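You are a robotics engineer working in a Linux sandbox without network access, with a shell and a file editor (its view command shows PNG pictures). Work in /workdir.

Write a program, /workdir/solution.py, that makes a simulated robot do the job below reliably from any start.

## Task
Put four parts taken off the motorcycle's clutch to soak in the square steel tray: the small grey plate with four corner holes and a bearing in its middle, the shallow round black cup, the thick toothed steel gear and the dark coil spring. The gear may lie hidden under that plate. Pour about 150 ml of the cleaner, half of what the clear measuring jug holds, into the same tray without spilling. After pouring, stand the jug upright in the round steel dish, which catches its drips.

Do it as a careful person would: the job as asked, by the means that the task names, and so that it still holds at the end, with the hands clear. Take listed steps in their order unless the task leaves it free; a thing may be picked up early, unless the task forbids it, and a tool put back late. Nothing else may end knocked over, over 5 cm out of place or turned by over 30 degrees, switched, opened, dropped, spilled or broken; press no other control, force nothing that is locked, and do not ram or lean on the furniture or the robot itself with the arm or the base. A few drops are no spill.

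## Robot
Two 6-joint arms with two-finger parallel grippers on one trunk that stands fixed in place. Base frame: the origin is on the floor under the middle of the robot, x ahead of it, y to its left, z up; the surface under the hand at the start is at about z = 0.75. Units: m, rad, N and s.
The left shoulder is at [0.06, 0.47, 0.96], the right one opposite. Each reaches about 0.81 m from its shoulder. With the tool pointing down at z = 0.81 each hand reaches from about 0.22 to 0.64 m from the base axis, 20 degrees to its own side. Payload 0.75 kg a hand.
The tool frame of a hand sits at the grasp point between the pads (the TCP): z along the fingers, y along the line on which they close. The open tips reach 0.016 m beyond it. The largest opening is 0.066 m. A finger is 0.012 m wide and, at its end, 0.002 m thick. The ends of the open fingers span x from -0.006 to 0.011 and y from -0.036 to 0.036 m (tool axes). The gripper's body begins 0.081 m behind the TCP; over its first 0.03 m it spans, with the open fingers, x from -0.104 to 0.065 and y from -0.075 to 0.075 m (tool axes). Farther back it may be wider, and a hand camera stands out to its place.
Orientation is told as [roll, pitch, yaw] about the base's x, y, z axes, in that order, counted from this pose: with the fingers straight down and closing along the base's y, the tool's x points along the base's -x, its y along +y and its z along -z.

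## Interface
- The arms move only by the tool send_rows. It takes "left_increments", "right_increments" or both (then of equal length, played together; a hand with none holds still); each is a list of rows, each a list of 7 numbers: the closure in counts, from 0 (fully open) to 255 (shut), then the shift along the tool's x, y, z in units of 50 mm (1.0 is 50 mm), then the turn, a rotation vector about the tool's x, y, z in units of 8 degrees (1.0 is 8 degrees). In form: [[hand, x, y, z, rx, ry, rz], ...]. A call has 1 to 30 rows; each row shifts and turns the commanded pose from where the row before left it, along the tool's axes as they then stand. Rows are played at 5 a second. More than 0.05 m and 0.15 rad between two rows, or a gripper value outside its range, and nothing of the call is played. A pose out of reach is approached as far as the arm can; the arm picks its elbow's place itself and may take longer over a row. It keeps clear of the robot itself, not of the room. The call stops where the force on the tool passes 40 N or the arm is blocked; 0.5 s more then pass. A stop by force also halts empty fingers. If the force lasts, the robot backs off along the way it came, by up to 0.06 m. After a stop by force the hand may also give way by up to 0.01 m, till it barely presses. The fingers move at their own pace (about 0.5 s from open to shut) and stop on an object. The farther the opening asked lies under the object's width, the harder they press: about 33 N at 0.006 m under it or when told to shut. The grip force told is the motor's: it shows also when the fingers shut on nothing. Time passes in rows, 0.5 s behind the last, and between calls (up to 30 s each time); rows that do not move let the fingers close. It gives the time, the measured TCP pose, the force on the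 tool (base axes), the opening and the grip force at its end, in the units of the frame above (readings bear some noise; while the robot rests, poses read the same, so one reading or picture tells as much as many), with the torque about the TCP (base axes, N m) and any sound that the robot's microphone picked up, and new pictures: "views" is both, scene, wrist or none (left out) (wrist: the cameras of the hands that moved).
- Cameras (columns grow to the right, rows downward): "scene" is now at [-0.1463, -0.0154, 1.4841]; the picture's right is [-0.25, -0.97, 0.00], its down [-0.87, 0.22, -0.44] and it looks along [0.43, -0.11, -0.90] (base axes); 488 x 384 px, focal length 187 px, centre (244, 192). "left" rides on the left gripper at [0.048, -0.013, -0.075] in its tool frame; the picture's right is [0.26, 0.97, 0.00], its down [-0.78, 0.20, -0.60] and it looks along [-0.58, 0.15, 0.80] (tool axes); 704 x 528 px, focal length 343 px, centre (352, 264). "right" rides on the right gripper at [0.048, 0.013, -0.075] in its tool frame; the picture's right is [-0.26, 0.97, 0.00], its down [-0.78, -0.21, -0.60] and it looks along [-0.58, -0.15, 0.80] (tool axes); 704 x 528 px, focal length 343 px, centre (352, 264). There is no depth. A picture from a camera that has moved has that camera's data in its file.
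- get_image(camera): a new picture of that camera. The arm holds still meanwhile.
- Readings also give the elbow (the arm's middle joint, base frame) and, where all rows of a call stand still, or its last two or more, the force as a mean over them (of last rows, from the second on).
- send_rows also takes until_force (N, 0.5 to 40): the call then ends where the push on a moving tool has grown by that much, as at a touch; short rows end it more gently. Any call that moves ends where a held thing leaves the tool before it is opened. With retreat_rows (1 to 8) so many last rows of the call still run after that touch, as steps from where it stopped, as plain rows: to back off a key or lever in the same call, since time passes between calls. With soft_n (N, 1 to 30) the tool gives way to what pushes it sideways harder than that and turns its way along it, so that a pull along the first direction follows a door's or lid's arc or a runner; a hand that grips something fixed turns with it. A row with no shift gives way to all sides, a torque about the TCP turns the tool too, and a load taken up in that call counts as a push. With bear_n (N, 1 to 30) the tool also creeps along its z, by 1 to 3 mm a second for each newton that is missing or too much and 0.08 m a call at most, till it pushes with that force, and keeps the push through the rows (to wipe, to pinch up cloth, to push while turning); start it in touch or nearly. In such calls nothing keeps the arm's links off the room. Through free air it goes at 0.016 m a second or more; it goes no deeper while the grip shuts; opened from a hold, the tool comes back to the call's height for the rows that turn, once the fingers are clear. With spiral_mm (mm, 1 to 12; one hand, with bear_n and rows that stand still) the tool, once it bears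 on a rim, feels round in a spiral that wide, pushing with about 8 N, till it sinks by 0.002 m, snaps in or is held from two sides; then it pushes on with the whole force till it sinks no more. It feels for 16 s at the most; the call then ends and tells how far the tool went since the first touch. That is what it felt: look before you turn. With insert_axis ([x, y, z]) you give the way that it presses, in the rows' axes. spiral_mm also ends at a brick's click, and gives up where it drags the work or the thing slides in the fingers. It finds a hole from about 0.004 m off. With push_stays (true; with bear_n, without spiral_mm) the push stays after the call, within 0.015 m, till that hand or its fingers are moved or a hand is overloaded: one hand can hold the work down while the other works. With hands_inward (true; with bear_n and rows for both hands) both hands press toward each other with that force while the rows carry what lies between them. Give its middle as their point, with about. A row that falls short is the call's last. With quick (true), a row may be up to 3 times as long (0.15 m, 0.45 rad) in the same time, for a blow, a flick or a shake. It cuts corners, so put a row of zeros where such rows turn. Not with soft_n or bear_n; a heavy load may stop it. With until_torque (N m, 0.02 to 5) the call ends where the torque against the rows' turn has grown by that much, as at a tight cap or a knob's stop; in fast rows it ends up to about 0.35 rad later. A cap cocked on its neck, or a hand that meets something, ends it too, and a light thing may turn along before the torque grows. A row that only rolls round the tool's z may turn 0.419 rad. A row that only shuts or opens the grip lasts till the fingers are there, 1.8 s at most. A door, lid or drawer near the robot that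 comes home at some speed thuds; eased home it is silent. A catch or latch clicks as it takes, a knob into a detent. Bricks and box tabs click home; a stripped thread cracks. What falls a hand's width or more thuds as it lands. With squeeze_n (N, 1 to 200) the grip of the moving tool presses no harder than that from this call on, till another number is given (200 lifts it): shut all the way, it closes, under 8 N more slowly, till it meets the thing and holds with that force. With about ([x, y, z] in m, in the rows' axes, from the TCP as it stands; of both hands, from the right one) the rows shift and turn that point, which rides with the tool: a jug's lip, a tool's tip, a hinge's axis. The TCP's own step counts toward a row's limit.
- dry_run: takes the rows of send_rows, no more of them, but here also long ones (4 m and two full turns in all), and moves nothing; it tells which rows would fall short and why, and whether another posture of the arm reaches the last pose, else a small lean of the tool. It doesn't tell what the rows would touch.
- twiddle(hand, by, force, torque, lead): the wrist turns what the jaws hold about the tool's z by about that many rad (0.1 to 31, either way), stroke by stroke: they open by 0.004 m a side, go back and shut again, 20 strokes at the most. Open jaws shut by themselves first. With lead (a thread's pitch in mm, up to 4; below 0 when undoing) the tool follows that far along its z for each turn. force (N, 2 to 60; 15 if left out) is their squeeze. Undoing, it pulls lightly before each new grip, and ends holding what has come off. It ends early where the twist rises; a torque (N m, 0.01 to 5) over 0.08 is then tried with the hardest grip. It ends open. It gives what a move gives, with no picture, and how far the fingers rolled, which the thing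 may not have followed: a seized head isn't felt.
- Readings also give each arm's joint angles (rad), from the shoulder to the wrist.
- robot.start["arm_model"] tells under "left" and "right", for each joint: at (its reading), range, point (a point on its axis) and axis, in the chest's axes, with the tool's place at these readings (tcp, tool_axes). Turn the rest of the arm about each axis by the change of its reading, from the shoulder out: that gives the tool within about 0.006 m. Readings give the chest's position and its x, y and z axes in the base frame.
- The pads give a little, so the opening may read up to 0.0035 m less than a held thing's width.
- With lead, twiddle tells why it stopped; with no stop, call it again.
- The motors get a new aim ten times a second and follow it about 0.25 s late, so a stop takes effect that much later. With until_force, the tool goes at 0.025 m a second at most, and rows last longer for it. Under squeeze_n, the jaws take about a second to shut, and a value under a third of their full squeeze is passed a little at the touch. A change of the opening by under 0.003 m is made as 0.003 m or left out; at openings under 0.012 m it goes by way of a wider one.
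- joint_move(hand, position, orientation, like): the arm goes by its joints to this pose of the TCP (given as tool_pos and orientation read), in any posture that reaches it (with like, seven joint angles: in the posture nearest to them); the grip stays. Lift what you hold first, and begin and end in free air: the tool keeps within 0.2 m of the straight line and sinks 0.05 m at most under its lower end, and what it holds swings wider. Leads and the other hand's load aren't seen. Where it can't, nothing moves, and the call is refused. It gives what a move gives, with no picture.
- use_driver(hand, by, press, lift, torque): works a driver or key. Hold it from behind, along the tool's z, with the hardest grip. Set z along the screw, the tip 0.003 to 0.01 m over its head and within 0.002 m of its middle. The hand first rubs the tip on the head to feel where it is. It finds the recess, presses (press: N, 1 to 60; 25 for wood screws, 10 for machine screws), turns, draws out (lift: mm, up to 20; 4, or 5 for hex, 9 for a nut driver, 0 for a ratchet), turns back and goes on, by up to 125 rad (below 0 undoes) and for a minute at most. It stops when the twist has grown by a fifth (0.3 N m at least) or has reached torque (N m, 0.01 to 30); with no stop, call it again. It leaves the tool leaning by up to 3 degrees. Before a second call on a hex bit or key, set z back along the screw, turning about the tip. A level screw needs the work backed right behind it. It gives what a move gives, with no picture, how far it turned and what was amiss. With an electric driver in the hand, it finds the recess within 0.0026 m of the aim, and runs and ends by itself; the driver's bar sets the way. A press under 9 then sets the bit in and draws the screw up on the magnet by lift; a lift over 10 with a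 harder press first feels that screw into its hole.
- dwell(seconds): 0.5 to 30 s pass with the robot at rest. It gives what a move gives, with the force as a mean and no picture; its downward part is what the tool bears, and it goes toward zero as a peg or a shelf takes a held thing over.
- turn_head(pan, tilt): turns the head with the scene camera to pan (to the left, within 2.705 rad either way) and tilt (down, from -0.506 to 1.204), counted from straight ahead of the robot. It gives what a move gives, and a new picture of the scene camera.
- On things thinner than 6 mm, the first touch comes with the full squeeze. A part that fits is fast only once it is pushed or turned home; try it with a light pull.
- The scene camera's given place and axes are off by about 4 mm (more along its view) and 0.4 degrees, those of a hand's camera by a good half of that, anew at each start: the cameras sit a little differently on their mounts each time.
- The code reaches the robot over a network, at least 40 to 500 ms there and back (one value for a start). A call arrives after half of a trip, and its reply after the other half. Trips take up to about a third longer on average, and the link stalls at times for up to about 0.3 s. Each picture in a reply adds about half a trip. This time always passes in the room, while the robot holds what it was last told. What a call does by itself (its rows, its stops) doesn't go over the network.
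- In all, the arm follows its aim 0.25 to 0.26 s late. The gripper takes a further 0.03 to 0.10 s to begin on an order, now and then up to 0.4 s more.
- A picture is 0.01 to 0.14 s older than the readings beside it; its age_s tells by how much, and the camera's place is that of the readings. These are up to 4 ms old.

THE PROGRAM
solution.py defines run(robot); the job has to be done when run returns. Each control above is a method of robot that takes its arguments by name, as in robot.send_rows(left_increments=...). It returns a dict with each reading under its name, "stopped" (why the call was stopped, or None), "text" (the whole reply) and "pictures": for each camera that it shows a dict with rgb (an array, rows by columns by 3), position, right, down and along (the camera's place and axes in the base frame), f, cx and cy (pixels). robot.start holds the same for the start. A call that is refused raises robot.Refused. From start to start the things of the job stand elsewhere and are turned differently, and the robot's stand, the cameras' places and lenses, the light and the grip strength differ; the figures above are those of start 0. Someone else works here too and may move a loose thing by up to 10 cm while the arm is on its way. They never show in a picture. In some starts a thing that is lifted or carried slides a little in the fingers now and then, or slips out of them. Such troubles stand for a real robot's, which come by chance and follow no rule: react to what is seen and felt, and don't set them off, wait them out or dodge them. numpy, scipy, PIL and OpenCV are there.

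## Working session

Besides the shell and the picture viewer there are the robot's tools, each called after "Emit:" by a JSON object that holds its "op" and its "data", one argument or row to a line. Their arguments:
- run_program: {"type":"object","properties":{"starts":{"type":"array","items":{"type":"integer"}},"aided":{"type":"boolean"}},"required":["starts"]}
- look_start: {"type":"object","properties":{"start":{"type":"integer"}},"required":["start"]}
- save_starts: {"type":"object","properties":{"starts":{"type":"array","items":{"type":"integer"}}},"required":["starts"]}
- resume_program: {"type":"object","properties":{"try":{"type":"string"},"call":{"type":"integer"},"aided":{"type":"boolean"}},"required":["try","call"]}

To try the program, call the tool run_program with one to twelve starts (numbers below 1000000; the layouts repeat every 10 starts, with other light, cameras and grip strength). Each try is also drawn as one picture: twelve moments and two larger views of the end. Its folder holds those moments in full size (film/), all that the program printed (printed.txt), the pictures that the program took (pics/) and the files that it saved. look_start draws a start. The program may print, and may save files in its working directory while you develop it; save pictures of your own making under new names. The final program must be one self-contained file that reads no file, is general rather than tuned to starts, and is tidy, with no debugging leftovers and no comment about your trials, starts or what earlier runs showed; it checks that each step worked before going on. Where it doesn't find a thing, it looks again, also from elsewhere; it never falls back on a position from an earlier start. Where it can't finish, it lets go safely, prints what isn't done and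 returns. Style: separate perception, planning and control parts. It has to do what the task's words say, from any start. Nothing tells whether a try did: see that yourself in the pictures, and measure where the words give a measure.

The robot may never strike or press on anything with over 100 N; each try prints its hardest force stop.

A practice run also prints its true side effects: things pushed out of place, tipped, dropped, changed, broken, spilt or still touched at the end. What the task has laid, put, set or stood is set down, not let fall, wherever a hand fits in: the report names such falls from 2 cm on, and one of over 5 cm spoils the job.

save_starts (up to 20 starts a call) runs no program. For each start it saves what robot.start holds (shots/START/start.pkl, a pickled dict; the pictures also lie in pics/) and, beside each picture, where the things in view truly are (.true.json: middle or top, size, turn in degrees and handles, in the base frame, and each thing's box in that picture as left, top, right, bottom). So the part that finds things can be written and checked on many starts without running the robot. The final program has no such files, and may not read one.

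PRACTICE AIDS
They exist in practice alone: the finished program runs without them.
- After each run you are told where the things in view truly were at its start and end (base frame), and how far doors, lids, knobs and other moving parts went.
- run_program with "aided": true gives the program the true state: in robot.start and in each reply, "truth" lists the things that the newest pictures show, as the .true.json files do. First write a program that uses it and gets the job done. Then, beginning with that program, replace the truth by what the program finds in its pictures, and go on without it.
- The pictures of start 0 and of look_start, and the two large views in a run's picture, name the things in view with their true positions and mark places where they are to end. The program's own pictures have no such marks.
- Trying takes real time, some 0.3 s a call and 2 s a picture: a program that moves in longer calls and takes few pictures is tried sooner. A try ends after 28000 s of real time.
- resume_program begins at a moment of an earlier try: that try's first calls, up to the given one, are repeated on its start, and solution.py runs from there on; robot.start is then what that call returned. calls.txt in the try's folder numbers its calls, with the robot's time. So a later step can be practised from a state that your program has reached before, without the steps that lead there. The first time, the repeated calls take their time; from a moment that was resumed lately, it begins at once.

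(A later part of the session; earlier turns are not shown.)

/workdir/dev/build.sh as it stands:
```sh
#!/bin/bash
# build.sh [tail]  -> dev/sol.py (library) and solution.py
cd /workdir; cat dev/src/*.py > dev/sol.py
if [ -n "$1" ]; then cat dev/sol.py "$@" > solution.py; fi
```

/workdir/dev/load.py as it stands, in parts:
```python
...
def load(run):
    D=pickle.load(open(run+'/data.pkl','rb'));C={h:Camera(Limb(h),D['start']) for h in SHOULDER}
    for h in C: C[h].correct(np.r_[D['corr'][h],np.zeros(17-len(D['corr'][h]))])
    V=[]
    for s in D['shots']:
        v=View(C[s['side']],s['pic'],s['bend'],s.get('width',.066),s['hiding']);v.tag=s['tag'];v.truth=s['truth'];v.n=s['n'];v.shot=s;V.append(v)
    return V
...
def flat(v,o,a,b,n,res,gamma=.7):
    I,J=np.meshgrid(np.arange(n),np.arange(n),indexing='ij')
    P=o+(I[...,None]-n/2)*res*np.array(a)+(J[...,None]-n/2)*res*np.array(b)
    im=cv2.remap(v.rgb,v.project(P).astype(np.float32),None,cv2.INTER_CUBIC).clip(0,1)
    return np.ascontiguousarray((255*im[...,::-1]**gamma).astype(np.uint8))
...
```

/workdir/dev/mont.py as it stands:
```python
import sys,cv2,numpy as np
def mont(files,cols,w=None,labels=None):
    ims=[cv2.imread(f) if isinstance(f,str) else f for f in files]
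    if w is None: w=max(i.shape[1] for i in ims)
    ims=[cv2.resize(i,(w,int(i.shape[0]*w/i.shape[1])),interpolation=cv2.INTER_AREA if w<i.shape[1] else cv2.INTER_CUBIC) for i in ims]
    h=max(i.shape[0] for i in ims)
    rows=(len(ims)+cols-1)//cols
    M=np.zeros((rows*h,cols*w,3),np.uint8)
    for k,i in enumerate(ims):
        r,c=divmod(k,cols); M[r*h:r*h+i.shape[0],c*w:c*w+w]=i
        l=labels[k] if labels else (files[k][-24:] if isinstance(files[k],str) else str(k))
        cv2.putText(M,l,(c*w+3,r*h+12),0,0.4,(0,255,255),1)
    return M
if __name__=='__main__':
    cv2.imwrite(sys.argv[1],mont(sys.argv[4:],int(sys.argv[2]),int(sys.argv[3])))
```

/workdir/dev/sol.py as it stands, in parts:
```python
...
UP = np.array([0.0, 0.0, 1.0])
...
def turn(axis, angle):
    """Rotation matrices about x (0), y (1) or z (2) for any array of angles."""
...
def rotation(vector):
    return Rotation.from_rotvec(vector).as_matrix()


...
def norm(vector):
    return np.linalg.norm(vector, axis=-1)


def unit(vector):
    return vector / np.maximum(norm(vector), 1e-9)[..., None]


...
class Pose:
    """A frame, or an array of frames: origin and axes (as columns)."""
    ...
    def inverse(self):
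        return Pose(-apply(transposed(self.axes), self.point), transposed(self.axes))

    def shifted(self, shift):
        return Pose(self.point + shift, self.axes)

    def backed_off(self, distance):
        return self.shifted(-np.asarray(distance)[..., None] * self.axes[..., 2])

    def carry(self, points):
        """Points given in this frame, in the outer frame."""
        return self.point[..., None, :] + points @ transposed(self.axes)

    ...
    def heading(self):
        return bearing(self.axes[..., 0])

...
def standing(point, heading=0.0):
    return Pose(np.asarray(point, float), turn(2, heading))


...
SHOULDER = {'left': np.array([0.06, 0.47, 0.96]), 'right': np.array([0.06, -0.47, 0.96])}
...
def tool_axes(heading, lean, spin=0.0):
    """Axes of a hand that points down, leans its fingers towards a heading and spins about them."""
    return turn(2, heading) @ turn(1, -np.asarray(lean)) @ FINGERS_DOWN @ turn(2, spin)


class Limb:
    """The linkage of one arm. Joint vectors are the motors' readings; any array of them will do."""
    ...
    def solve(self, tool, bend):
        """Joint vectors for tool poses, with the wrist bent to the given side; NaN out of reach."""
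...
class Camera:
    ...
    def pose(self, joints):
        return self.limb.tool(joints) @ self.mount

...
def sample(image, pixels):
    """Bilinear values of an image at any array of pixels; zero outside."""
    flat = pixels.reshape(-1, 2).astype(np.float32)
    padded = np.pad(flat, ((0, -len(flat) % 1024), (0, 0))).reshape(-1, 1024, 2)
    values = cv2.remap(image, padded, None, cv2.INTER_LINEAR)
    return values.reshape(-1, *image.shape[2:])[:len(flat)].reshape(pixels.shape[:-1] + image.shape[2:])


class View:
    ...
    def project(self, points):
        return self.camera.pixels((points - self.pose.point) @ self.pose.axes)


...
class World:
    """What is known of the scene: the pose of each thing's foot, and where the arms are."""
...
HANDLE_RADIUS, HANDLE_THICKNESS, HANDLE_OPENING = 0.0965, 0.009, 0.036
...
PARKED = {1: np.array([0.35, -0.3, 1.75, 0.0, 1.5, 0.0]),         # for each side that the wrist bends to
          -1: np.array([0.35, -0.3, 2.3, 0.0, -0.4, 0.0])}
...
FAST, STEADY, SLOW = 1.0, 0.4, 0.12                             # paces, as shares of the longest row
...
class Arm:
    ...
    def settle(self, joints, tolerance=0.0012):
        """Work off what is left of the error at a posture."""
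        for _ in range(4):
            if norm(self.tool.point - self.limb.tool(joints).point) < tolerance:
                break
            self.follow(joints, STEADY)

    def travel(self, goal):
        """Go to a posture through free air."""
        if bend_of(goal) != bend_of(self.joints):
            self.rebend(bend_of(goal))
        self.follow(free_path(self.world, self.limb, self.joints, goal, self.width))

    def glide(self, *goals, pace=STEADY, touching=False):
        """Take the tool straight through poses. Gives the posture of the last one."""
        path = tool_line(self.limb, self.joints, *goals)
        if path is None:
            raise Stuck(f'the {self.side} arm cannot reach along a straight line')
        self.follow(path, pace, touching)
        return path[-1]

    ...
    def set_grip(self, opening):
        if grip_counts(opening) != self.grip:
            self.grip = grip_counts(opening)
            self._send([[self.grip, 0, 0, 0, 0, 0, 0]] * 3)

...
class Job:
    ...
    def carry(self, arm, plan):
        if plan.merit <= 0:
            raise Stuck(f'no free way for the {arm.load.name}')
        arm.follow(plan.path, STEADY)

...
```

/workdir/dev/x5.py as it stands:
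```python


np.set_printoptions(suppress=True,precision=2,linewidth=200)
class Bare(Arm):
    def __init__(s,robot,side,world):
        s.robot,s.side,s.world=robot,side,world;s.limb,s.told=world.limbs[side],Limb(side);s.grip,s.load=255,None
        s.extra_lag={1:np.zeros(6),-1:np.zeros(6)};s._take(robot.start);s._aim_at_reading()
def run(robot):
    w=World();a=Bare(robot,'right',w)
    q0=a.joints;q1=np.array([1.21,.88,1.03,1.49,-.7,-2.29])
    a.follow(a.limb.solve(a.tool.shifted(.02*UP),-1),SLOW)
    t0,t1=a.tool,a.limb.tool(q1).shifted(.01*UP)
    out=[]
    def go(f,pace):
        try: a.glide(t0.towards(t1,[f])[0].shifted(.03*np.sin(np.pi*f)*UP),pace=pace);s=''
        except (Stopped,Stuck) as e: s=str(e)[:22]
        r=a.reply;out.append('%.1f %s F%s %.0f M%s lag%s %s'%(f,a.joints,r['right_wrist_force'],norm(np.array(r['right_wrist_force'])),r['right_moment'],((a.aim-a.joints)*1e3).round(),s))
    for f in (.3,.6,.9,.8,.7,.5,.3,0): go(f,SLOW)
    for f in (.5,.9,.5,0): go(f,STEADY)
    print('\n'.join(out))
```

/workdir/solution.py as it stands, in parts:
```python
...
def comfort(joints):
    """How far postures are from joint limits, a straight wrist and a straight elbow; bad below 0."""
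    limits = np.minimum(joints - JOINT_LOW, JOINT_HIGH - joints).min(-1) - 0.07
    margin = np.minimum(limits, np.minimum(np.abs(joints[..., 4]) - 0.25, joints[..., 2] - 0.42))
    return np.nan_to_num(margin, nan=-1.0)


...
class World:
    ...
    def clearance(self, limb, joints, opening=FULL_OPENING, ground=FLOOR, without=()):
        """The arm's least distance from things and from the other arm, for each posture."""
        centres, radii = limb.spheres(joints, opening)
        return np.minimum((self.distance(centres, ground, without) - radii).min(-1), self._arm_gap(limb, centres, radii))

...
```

View /workdir/out/a.png

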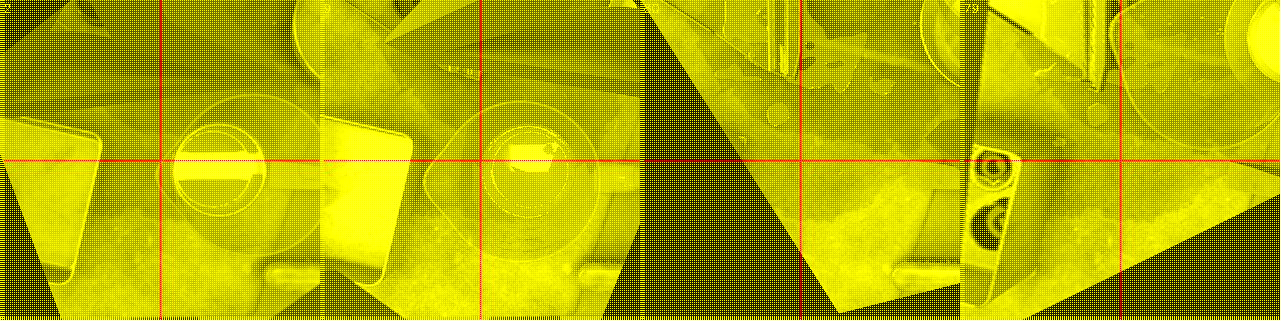

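```bash
cd /workdir; cat > dev/v6.py <<'E'
exec(open('dev/load.py').read())
V=load('runs/014_start1');o=np.array([.45,.03,.75])
def mosaic(I):
    t=0;w=0
    for i in I:
        im=flat(V[i],o,(-1,0,0),(0,-1,0),340,.001).astype(float);m=(im.sum(-1)>0)[...,None];t=t+im*m;w=w+m
    return (t/np.maximum(w,1)).astype(np.uint8)
ims=[flat(V[i],o,(-1,0,0),(0,-1,0),340,.001) for i in (56,60,len(V)-1)]
cv2.imwrite('out/a.png',mont(ims,3,340,['56 before lift','60 after swing','end']))
E
timeout 100 python3 dev/v6.py
```

```text
(no output)
```

View /workdir/out/a.png

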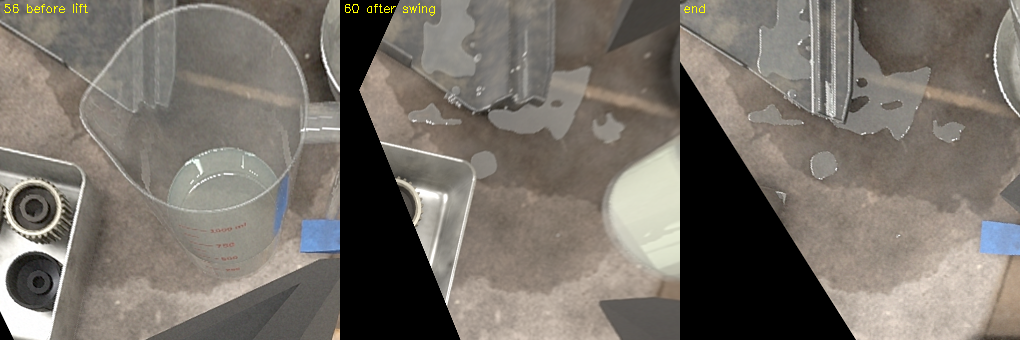

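```bash
cd /workdir; python3 - <<'E'
s=open('dev/x5.py').read();s=s[:s.index('def run')]
open('dev/x7.py','w').write(s+'''CORR=np.array([-0.0196, 0.0054, -0.0017, 0.0868, -0.0183, -0.0045, 0.0003, 0.0027, -0.0005, 0.0015, -0.0026, -0.0, 0.0009, -0.0024, -0.0002, 0.0051, -0.0058])
def run(robot):
    w=World();w.limbs['left'].posture=PARKED[1];a=Bare(robot,'right',w);out=[];a.grip=0
    l=a.limb;l.offsets=CORR[:6];l.base=Pose(SHOULDER['right']+CORR[12:15],rotation([*CORR[15:],0]))
    jug=standing([.3905,-.0312,.75],np.radians(90.5));w.things['jug']=jug
    hold=Pose(np.array([-HANDLE_RADIUS+OUT,0,H]),tool_axes(-np.pi/2,np.pi/2-PITCH)).backed_off(-DEPTH)
    tool=jug@hold;before=tool.backed_off(.065)
    a.set_grip(OPEN);a.travel(l.solve(before.shifted(.04*UP),1));a.settle(a.glide(before));a.settle(a.glide(tool.backed_off(.03)))
    a.glide(tool,pace=SLOW,touching=True);out.append('err %s'%((a.tool.point-tool.point)*1e3).round())
    last=[None];dist=[0]
    def note():
        r=a.reply;t=[t for t in r['truth'] if t['name']=='measuring jug'][0]
        seat=(Limb('right').tool(a.joints).inverse().carry(np.array([t['centre']]))[0]*1e3).round()
        if last[0] is None or norm(seat-last[0])>3.5: out.append('%.2f w%.1f G%.0f t%d y%d %s'%(dist[0],a.width*1e3,r['right_grasp_force'],t['tilt'],t['yaw'],seat.astype(int)));last[0]=seat
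    note();a.set_grip(0);last[0]=None;note()
    up=standing(jug.point+.07*UP,jug.heading());up=Pose(up.point,up.axes@turn(1,-BACK))
    goals=[Pose(jug.point+z*UP,up.axes if z>.03 else jug.axes) for z in (.02,.04,.06,.07)]+[up.shifted(np.array([0,y,0])) for k in range(5) for y in (-.04,-.08,-.04,0,.04,0)]
    p=jug.point
    for g in goals:
        try: a.glide(g@hold,pace=.25)
        except Stopped as e: out.append(str(e)[:60]);break
        dist[0]+=norm(g.point-p);p=g.point;note()
    print(' | '.join(out))
''')
E
echo 'PITCH,H,DEPTH,OUT,OPEN,BACK=.3,.088,.020,0.0,.028,0.0' > dev/p.py; dev/build.sh dev/x7.py dev/p.py
```

```text
(no output)
```

Emit:
{"op": "resume_program", "data": {
  "try": "014_start1",
  "call": 199,
  "aided": true
}}

```text
start 1: the program ran to its end; ended at 611 s after 44 calls; force stops 0; side effects: oil jug is still touched; something was spilt; picture: runs/019_start1/film.png
truly, at the start (base frame, m): clutch lifter plate middle [0.632, 0.116, 0.774], turned -112.0 degrees; steel soaking tray middle [0.365, 0.188, 0.77], turned 167.0 degrees; oil spinner cup middle [0.585, 0.094, 0.76], turned -90.0 degrees; primary drive gear middle [0.639, 0.129, 0.76], turned -90.0 degrees; used clutch spring middle [0.572, 0.25, 0.759], turned -90.0 degrees; measuring jug middle [0.389, -0.05, 0.822], turned -90.0 degrees; steel bolt dish middle [0.548, -0.2, 0.766], turned -83.0 degrees; wire brush middle [0.265, -0.22, 0.77], turned 88.0 degrees; blue plastic scraper middle [0.374, -0.194, 0.761], turned 85.0 degrees; small washer middle [0.683, -0.175, 0.751], turned -90.0 degrees; black side panel middle [0.653, 0.101, 0.762], turned -90.0 degrees
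truly, at the end (base frame, m): clutch lifter plate middle [0.412, 0.213, 0.76], turned -61.0 degrees; steel soaking tray middle [0.365, 0.188, 0.77], turned 167.0 degrees; oil spinner cup middle [0.335, 0.15, 0.761], turned 158.0 degrees; primary drive gear middle [0.404, 0.15, 0.761], turned -90.0 degrees; used clutch spring middle [0.33, 0.229, 0.763], turned 89.0 degrees; measuring jug middle [0.397, -0.053, 0.868], turned -89.0 degrees; steel bolt dish middle [0.548, -0.2, 0.766], turned -83.0 degrees; blue plastic scraper middle [0.374, -0.194, 0.761], turned 85.0 degrees; wire brush middle [0.265, -0.22, 0.77], turned 88.0 degrees; black side panel middle [0.653, 0.101, 0.762], turned -90.0 degrees; new friction plate middle [0.515, -0.448, 0.76], turned -57.0 degrees; clutch flange bolt middle [0.667, 0.084, 0.758], turned 72.0 degrees; clutch flange bolt middle [0.683, 0.095, 0.757], turned 64.0 degrees; clutch flange bolt middle [0.686, 0.107, 0.757], turned 61.0 degrees; clutch flange bolt middle [0.686, 0.12, 0.757], turned 57.0 degrees; oily grey rag middle [0.29, -0.5, 0.758], its own corners [[0.351, -0.423, 0.751], [0.385, -0.512, 0.751], [0.261, -0.606, 0.751], [0.201, -0.489, 0.749]], 72% lying open
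err [-0.  0. -0.] | 0.00 w27.9 G0 t0 y-90 [17 62  2] | 0.00 w5.0 G22 t0 y-92 [16 55  5] | 0.02 w4.8 G22 t6 y-90 [23 57  4] | 0.07 w6.3 G22 t5 y-90 [41 57 12] | 0.63 w6.1 G22 t4 y-90 [39 56  9] | 0.75 w6.1 G22 t4 y-90 [42 59 11] | 0.87 w6.1 G22 t4 y-90 [40 56  9] | 0.99 w6.1 G22 t4 y-90 [42 59 10] | 1.11 w6.1 G22 t4 y-90 [40 56  9] | 1.23 w5.5 G22 t6 y-89 [42 60  5]
```

```bash
cd /workdir; cat > dev/v7.py <<'E'
exec(open('dev/load.py').read())
C=[]
for run in ('runs/014_start1','runs/014_start3','runs/014_start5','runs/014_start2'):
    V=load(run)
    for i,v in enumerate(V):
        if v.tag=='locate:jug' and i+1<len(V) and V[i+1].tag!='locate:jug':
            vs=[u for u in V[i-4:i+1] if u.tag=='locate:jug'];p=Pose(*V[i+1].shot['things']['jug'])
            if p.point[2]>.76: continue
            for u in vs:
                e=p.inverse().carry(u.pose.point[None])[0]-[-.08,0,.11];fr=sample(u.free,u.project(p.carry(np.array([[-.06,0,.13],[-.1,0,.13],[-.1,0,.08],[-.08,0,.12]])))).min()
                if fr>.9: C.append((abs(unit(e)[1]),norm(e),flat(u,p.carry(np.array([[-.08,np.sign(e[1])*.0,.11]]))[0],(0,0,-1),p.axes[:,0],360,.00025,1.0),unit(e).round(2)))
    del V
C.sort(key=lambda c:-c[0]);ims=[]
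for c in C[:6]:
    im=c[2].astype(float);lo,hi=np.percentile(im,[2,98]);im=np.clip((im-lo)/(hi-lo)*255,0,255).astype(np.uint8)
    for a in range(20,360,40):
        for b in range(20,360,40): im[a-1:a+1,b-1:b+1]=(0,0,255) if a==180 or b==180 else (0,255,255)
    ims.append(im)
cv2.imwrite('out/a.png',mont(ims,3,360,[str(c[3]) for c in C[:6]]))
E
timeout 300 python3 dev/v7.py
```

```text
(no output)
```

View /workdir/out/a.png

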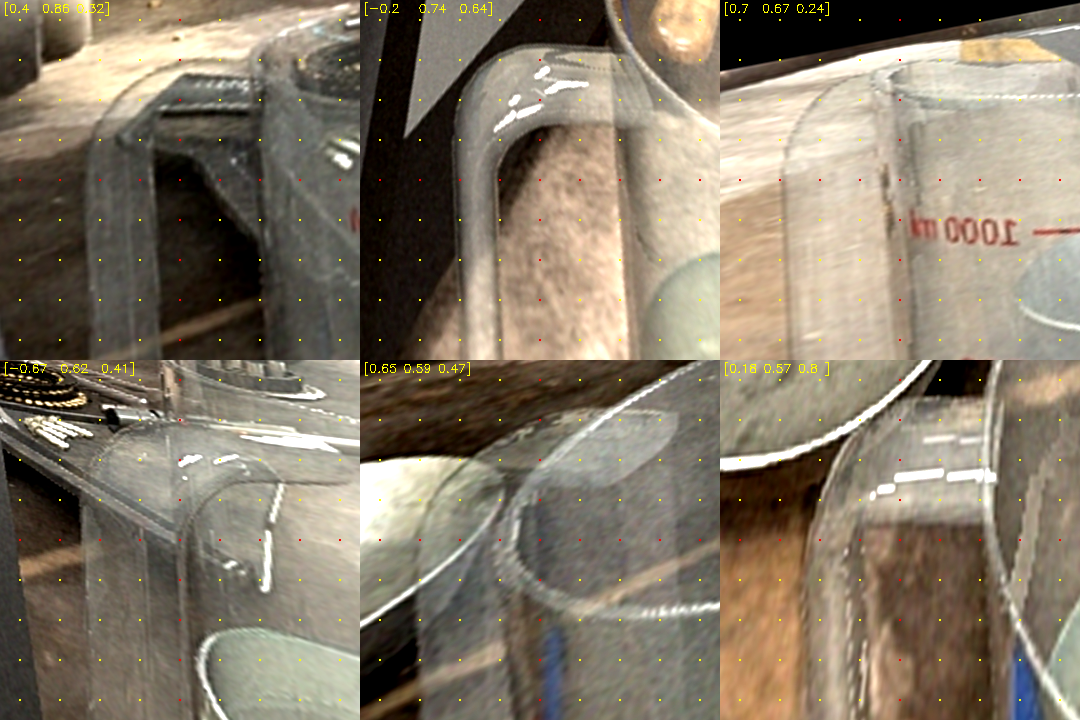

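```bash
cd /workdir; python3 - <<'E'
s=open('dev/x7.py').read()
s=s.replace("hold=Pose(np.array([-HANDLE_RADIUS+OUT,0,H]),tool_axes(-np.pi/2,np.pi/2-PITCH)).backed_off(-DEPTH)",
"hold=Pose(np.array([X,0,H]),turn(1,-ROLL)@tool_axes(-np.pi/2,np.pi/2-PITCH,SPIN))@Pose(np.array([-.003,0,DEPTH]),np.eye(3))")
s=s.replace("l.solve(before.shifted(.04*UP),1)","l.solve(before.shifted(.04*UP),BEND)")
open('dev/x7.py','w').write(s)
E
echo 'PITCH,H,DEPTH,X,OPEN,BACK,SPIN,ROLL,BEND=.13,.132,0.0,-.074,.03,0.0,-np.pi/2,0.08,1' > dev/p.py; dev/build.sh dev/x7.py dev/p.py; timeout 60 python3 - <<'E'
exec(open('solution.py').read())
w=World();w.limbs['left'].posture=PARKED[1];l=w.limbs['right'];jug=standing([.3905,-.0312,.75],np.radians(90.5));w.things['jug']=jug
for sp in (1,-1):
  for b in (1,-1):
    hold=Pose(np.array([X,0,H]),turn(1,-ROLL)@tool_axes(-np.pi/2,np.pi/2-PITCH,sp*np.pi/2))@Pose(np.array([-.003,0,DEPTH]),np.eye(3));t=jug@hold
    Q=np.array([l.solve(p,b) for p in (t.backed_off(.065).shifted(.04*UP),t.backed_off(.065),t,t.shifted([0,.04,.07]))])
    print(sp,b,Q[2].round(2),comfort(Q).round(2),w.clearance(l,Q,.03,.78,('jug',)).round(3),t.axes[:,0].round(2))
E
```

```text
1 1 [ 1.22  0.64  1.96 -1.83  1.27 -2.02] [0.68 0.57 0.51 0.61] [0.05 0.03 0.03 0.09] [-0.01  1.    0.08]
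1 -1 [ 1.22  0.64  1.96  1.31 -1.27  1.13] [0.42 0.4  0.49 0.52] [0.05 0.03 0.03 0.09] [-0.01  1.    0.08]
-1 1 [ 1.22  0.65  1.94 -1.82  1.27  1.11] [0.67 0.56 0.5  0.6 ] [0.05 0.03 0.03 0.09] [ 0.01 -1.   -0.08]
-1 -1 [ 1.22  0.65  1.94  1.32 -1.27 -2.03] [0.42 0.4  0.49 0.52] [0.05 0.03 0.03 0.09] [ 0.01 -1.   -0.08]
```

```bash
cd /workdir && ls dev dev/src && wc -l dev/src/* && cat dev/build.sh && cat dev/x7.py && cat dev/p.py
```

```text
dev:
ba.py
ba_show.py
build.sh
design.py
devlog.py
e1.py
e2.py
e3.py
e4.py
e5.py
e6.py
errfit.py
fric.py
lg
lib0.py
lib1.py
load.py
mont.py
o1.py
o2.py
o3.py
o4.py
p.py
replay.py
sfm.py
sh.py
sol.py
src
t1.py
t10.py
t2.py
t3.py
t4.py
t5.py
t6.py
t7.py
t8.py
t9.py
truths.py
u1.py
u2.py
u2b.py
u3.py
u4.py
u5.py
u6.py
u7.py
u8.py
v1.py
v2.py
v3.py
v4.py
v5.py
v6.py
v7.py
vol.py
x1.py
x2.py
x3.py
x4.py
x5.py
x6.py
x7.py

dev/src:
00_head.py
10_kin.py
20_view.py
30_find.py
40_world.py
50_plan.py
60_arm.py
70_job.py
  124 dev/src/00_head.py
  112 dev/src/10_kin.py
  176 dev/src/20_view.py
  286 dev/src/30_find.py
  188 dev/src/40_world.py
  299 dev/src/50_plan.py
  164 dev/src/60_arm.py
  415 dev/src/70_job.py
 1764 total
#!/bin/bash
# build.sh [tail]  -> dev/sol.py (library) and solution.py
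cd /workdir; cat dev/src/*.py > dev/sol.py
if [ -n "$1" ]; then cat dev/sol.py "$@" > solution.py; fi


np.set_printoptions(suppress=True,precision=2,linewidth=200)
class Bare(Arm):
    def __init__(s,robot,side,world):
        s.robot,s.side,s.world=robot,side,world;s.limb,s.told=world.limbs[side],Limb(side);s.grip,s.load=255,None
        s.extra_lag={1:np.zeros(6),-1:np.zeros(6)};s._take(robot.start);s._aim_at_reading()
CORR=np.array([-0.0196, 0.0054, -0.0017, 0.0868, -0.0183, -0.0045, 0.0003, 0.0027, -0.0005, 0.0015, -0.0026, -0.0, 0.0009, -0.0024, -0.0002, 0.0051, -0.0058])
def run(robot):
    w=World();w.limbs['left'].posture=PARKED[1];a=Bare(robot,'right',w);out=[];a.grip=0
    l=a.limb;l.offsets=CORR[:6];l.base=Pose(SHOULDER['right']+CORR[12:15],rotation([*CORR[15:],0]))
    jug=standing([.3905,-.0312,.75],np.radians(90.5));w.things['jug']=jug
    hold=Pose(np.array([X,0,H]),turn(1,-ROLL)@tool_axes(-np.pi/2,np.pi/2-PITCH,SPIN))@Pose(np.array([-.003,0,DEPTH]),np.eye(3))
    tool=jug@hold;before=tool.backed_off(.065)
    a.set_grip(OPEN);a.travel(l.solve(before.shifted(.04*UP),BEND));a.settle(a.glide(before));a.settle(a.glide(tool.backed_off(.03)))
    a.glide(tool,pace=SLOW,touching=True);out.append('err %s'%((a.tool.point-tool.point)*1e3).round())
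    last=[None];dist=[0]
    def note():
        r=a.reply;t=[t for t in r['truth'] if t['name']=='measuring jug'][0]
        seat=(Limb('right').tool(a.joints).inverse().carry(np.array([t['centre']]))[0]*1e3).round()
        if last[0] is None or norm(seat-last[0])>3.5: out.append('%.2f w%.1f G%.0f t%d y%d %s'%(dist[0],a.width*1e3,r['right_grasp_force'],t['tilt'],t['yaw'],seat.astype(int)));last[0]=seat
    note();a.set_grip(0);last[0]=None;note()
    up=standing(jug.point+.07*UP,jug.heading());up=Pose(up.point,up.axes@turn(1,-BACK))
    goals=[Pose(jug.point+z*UP,up.axes if z>.03 else jug.axes) for z in (.02,.04,.06,.07)]+[up.shifted(np.array([0,y,0])) for k in range(5) for y in (-.04,-.08,-.04,0,.04,0)]
    p=jug.point
    for g in goals:
        try: a.glide(g@hold,pace=.25)
        except Stopped as e: out.append(str(e)[:60]);break
        dist[0]+=norm(g.point-p);p=g.point;note()
    print(' | '.join(out))
PITCH,H,DEPTH,X,OPEN,BACK,SPIN,ROLL,BEND=.13,.132,0.0,-.074,.03,0.0,-np.pi/2,0.08,1
```

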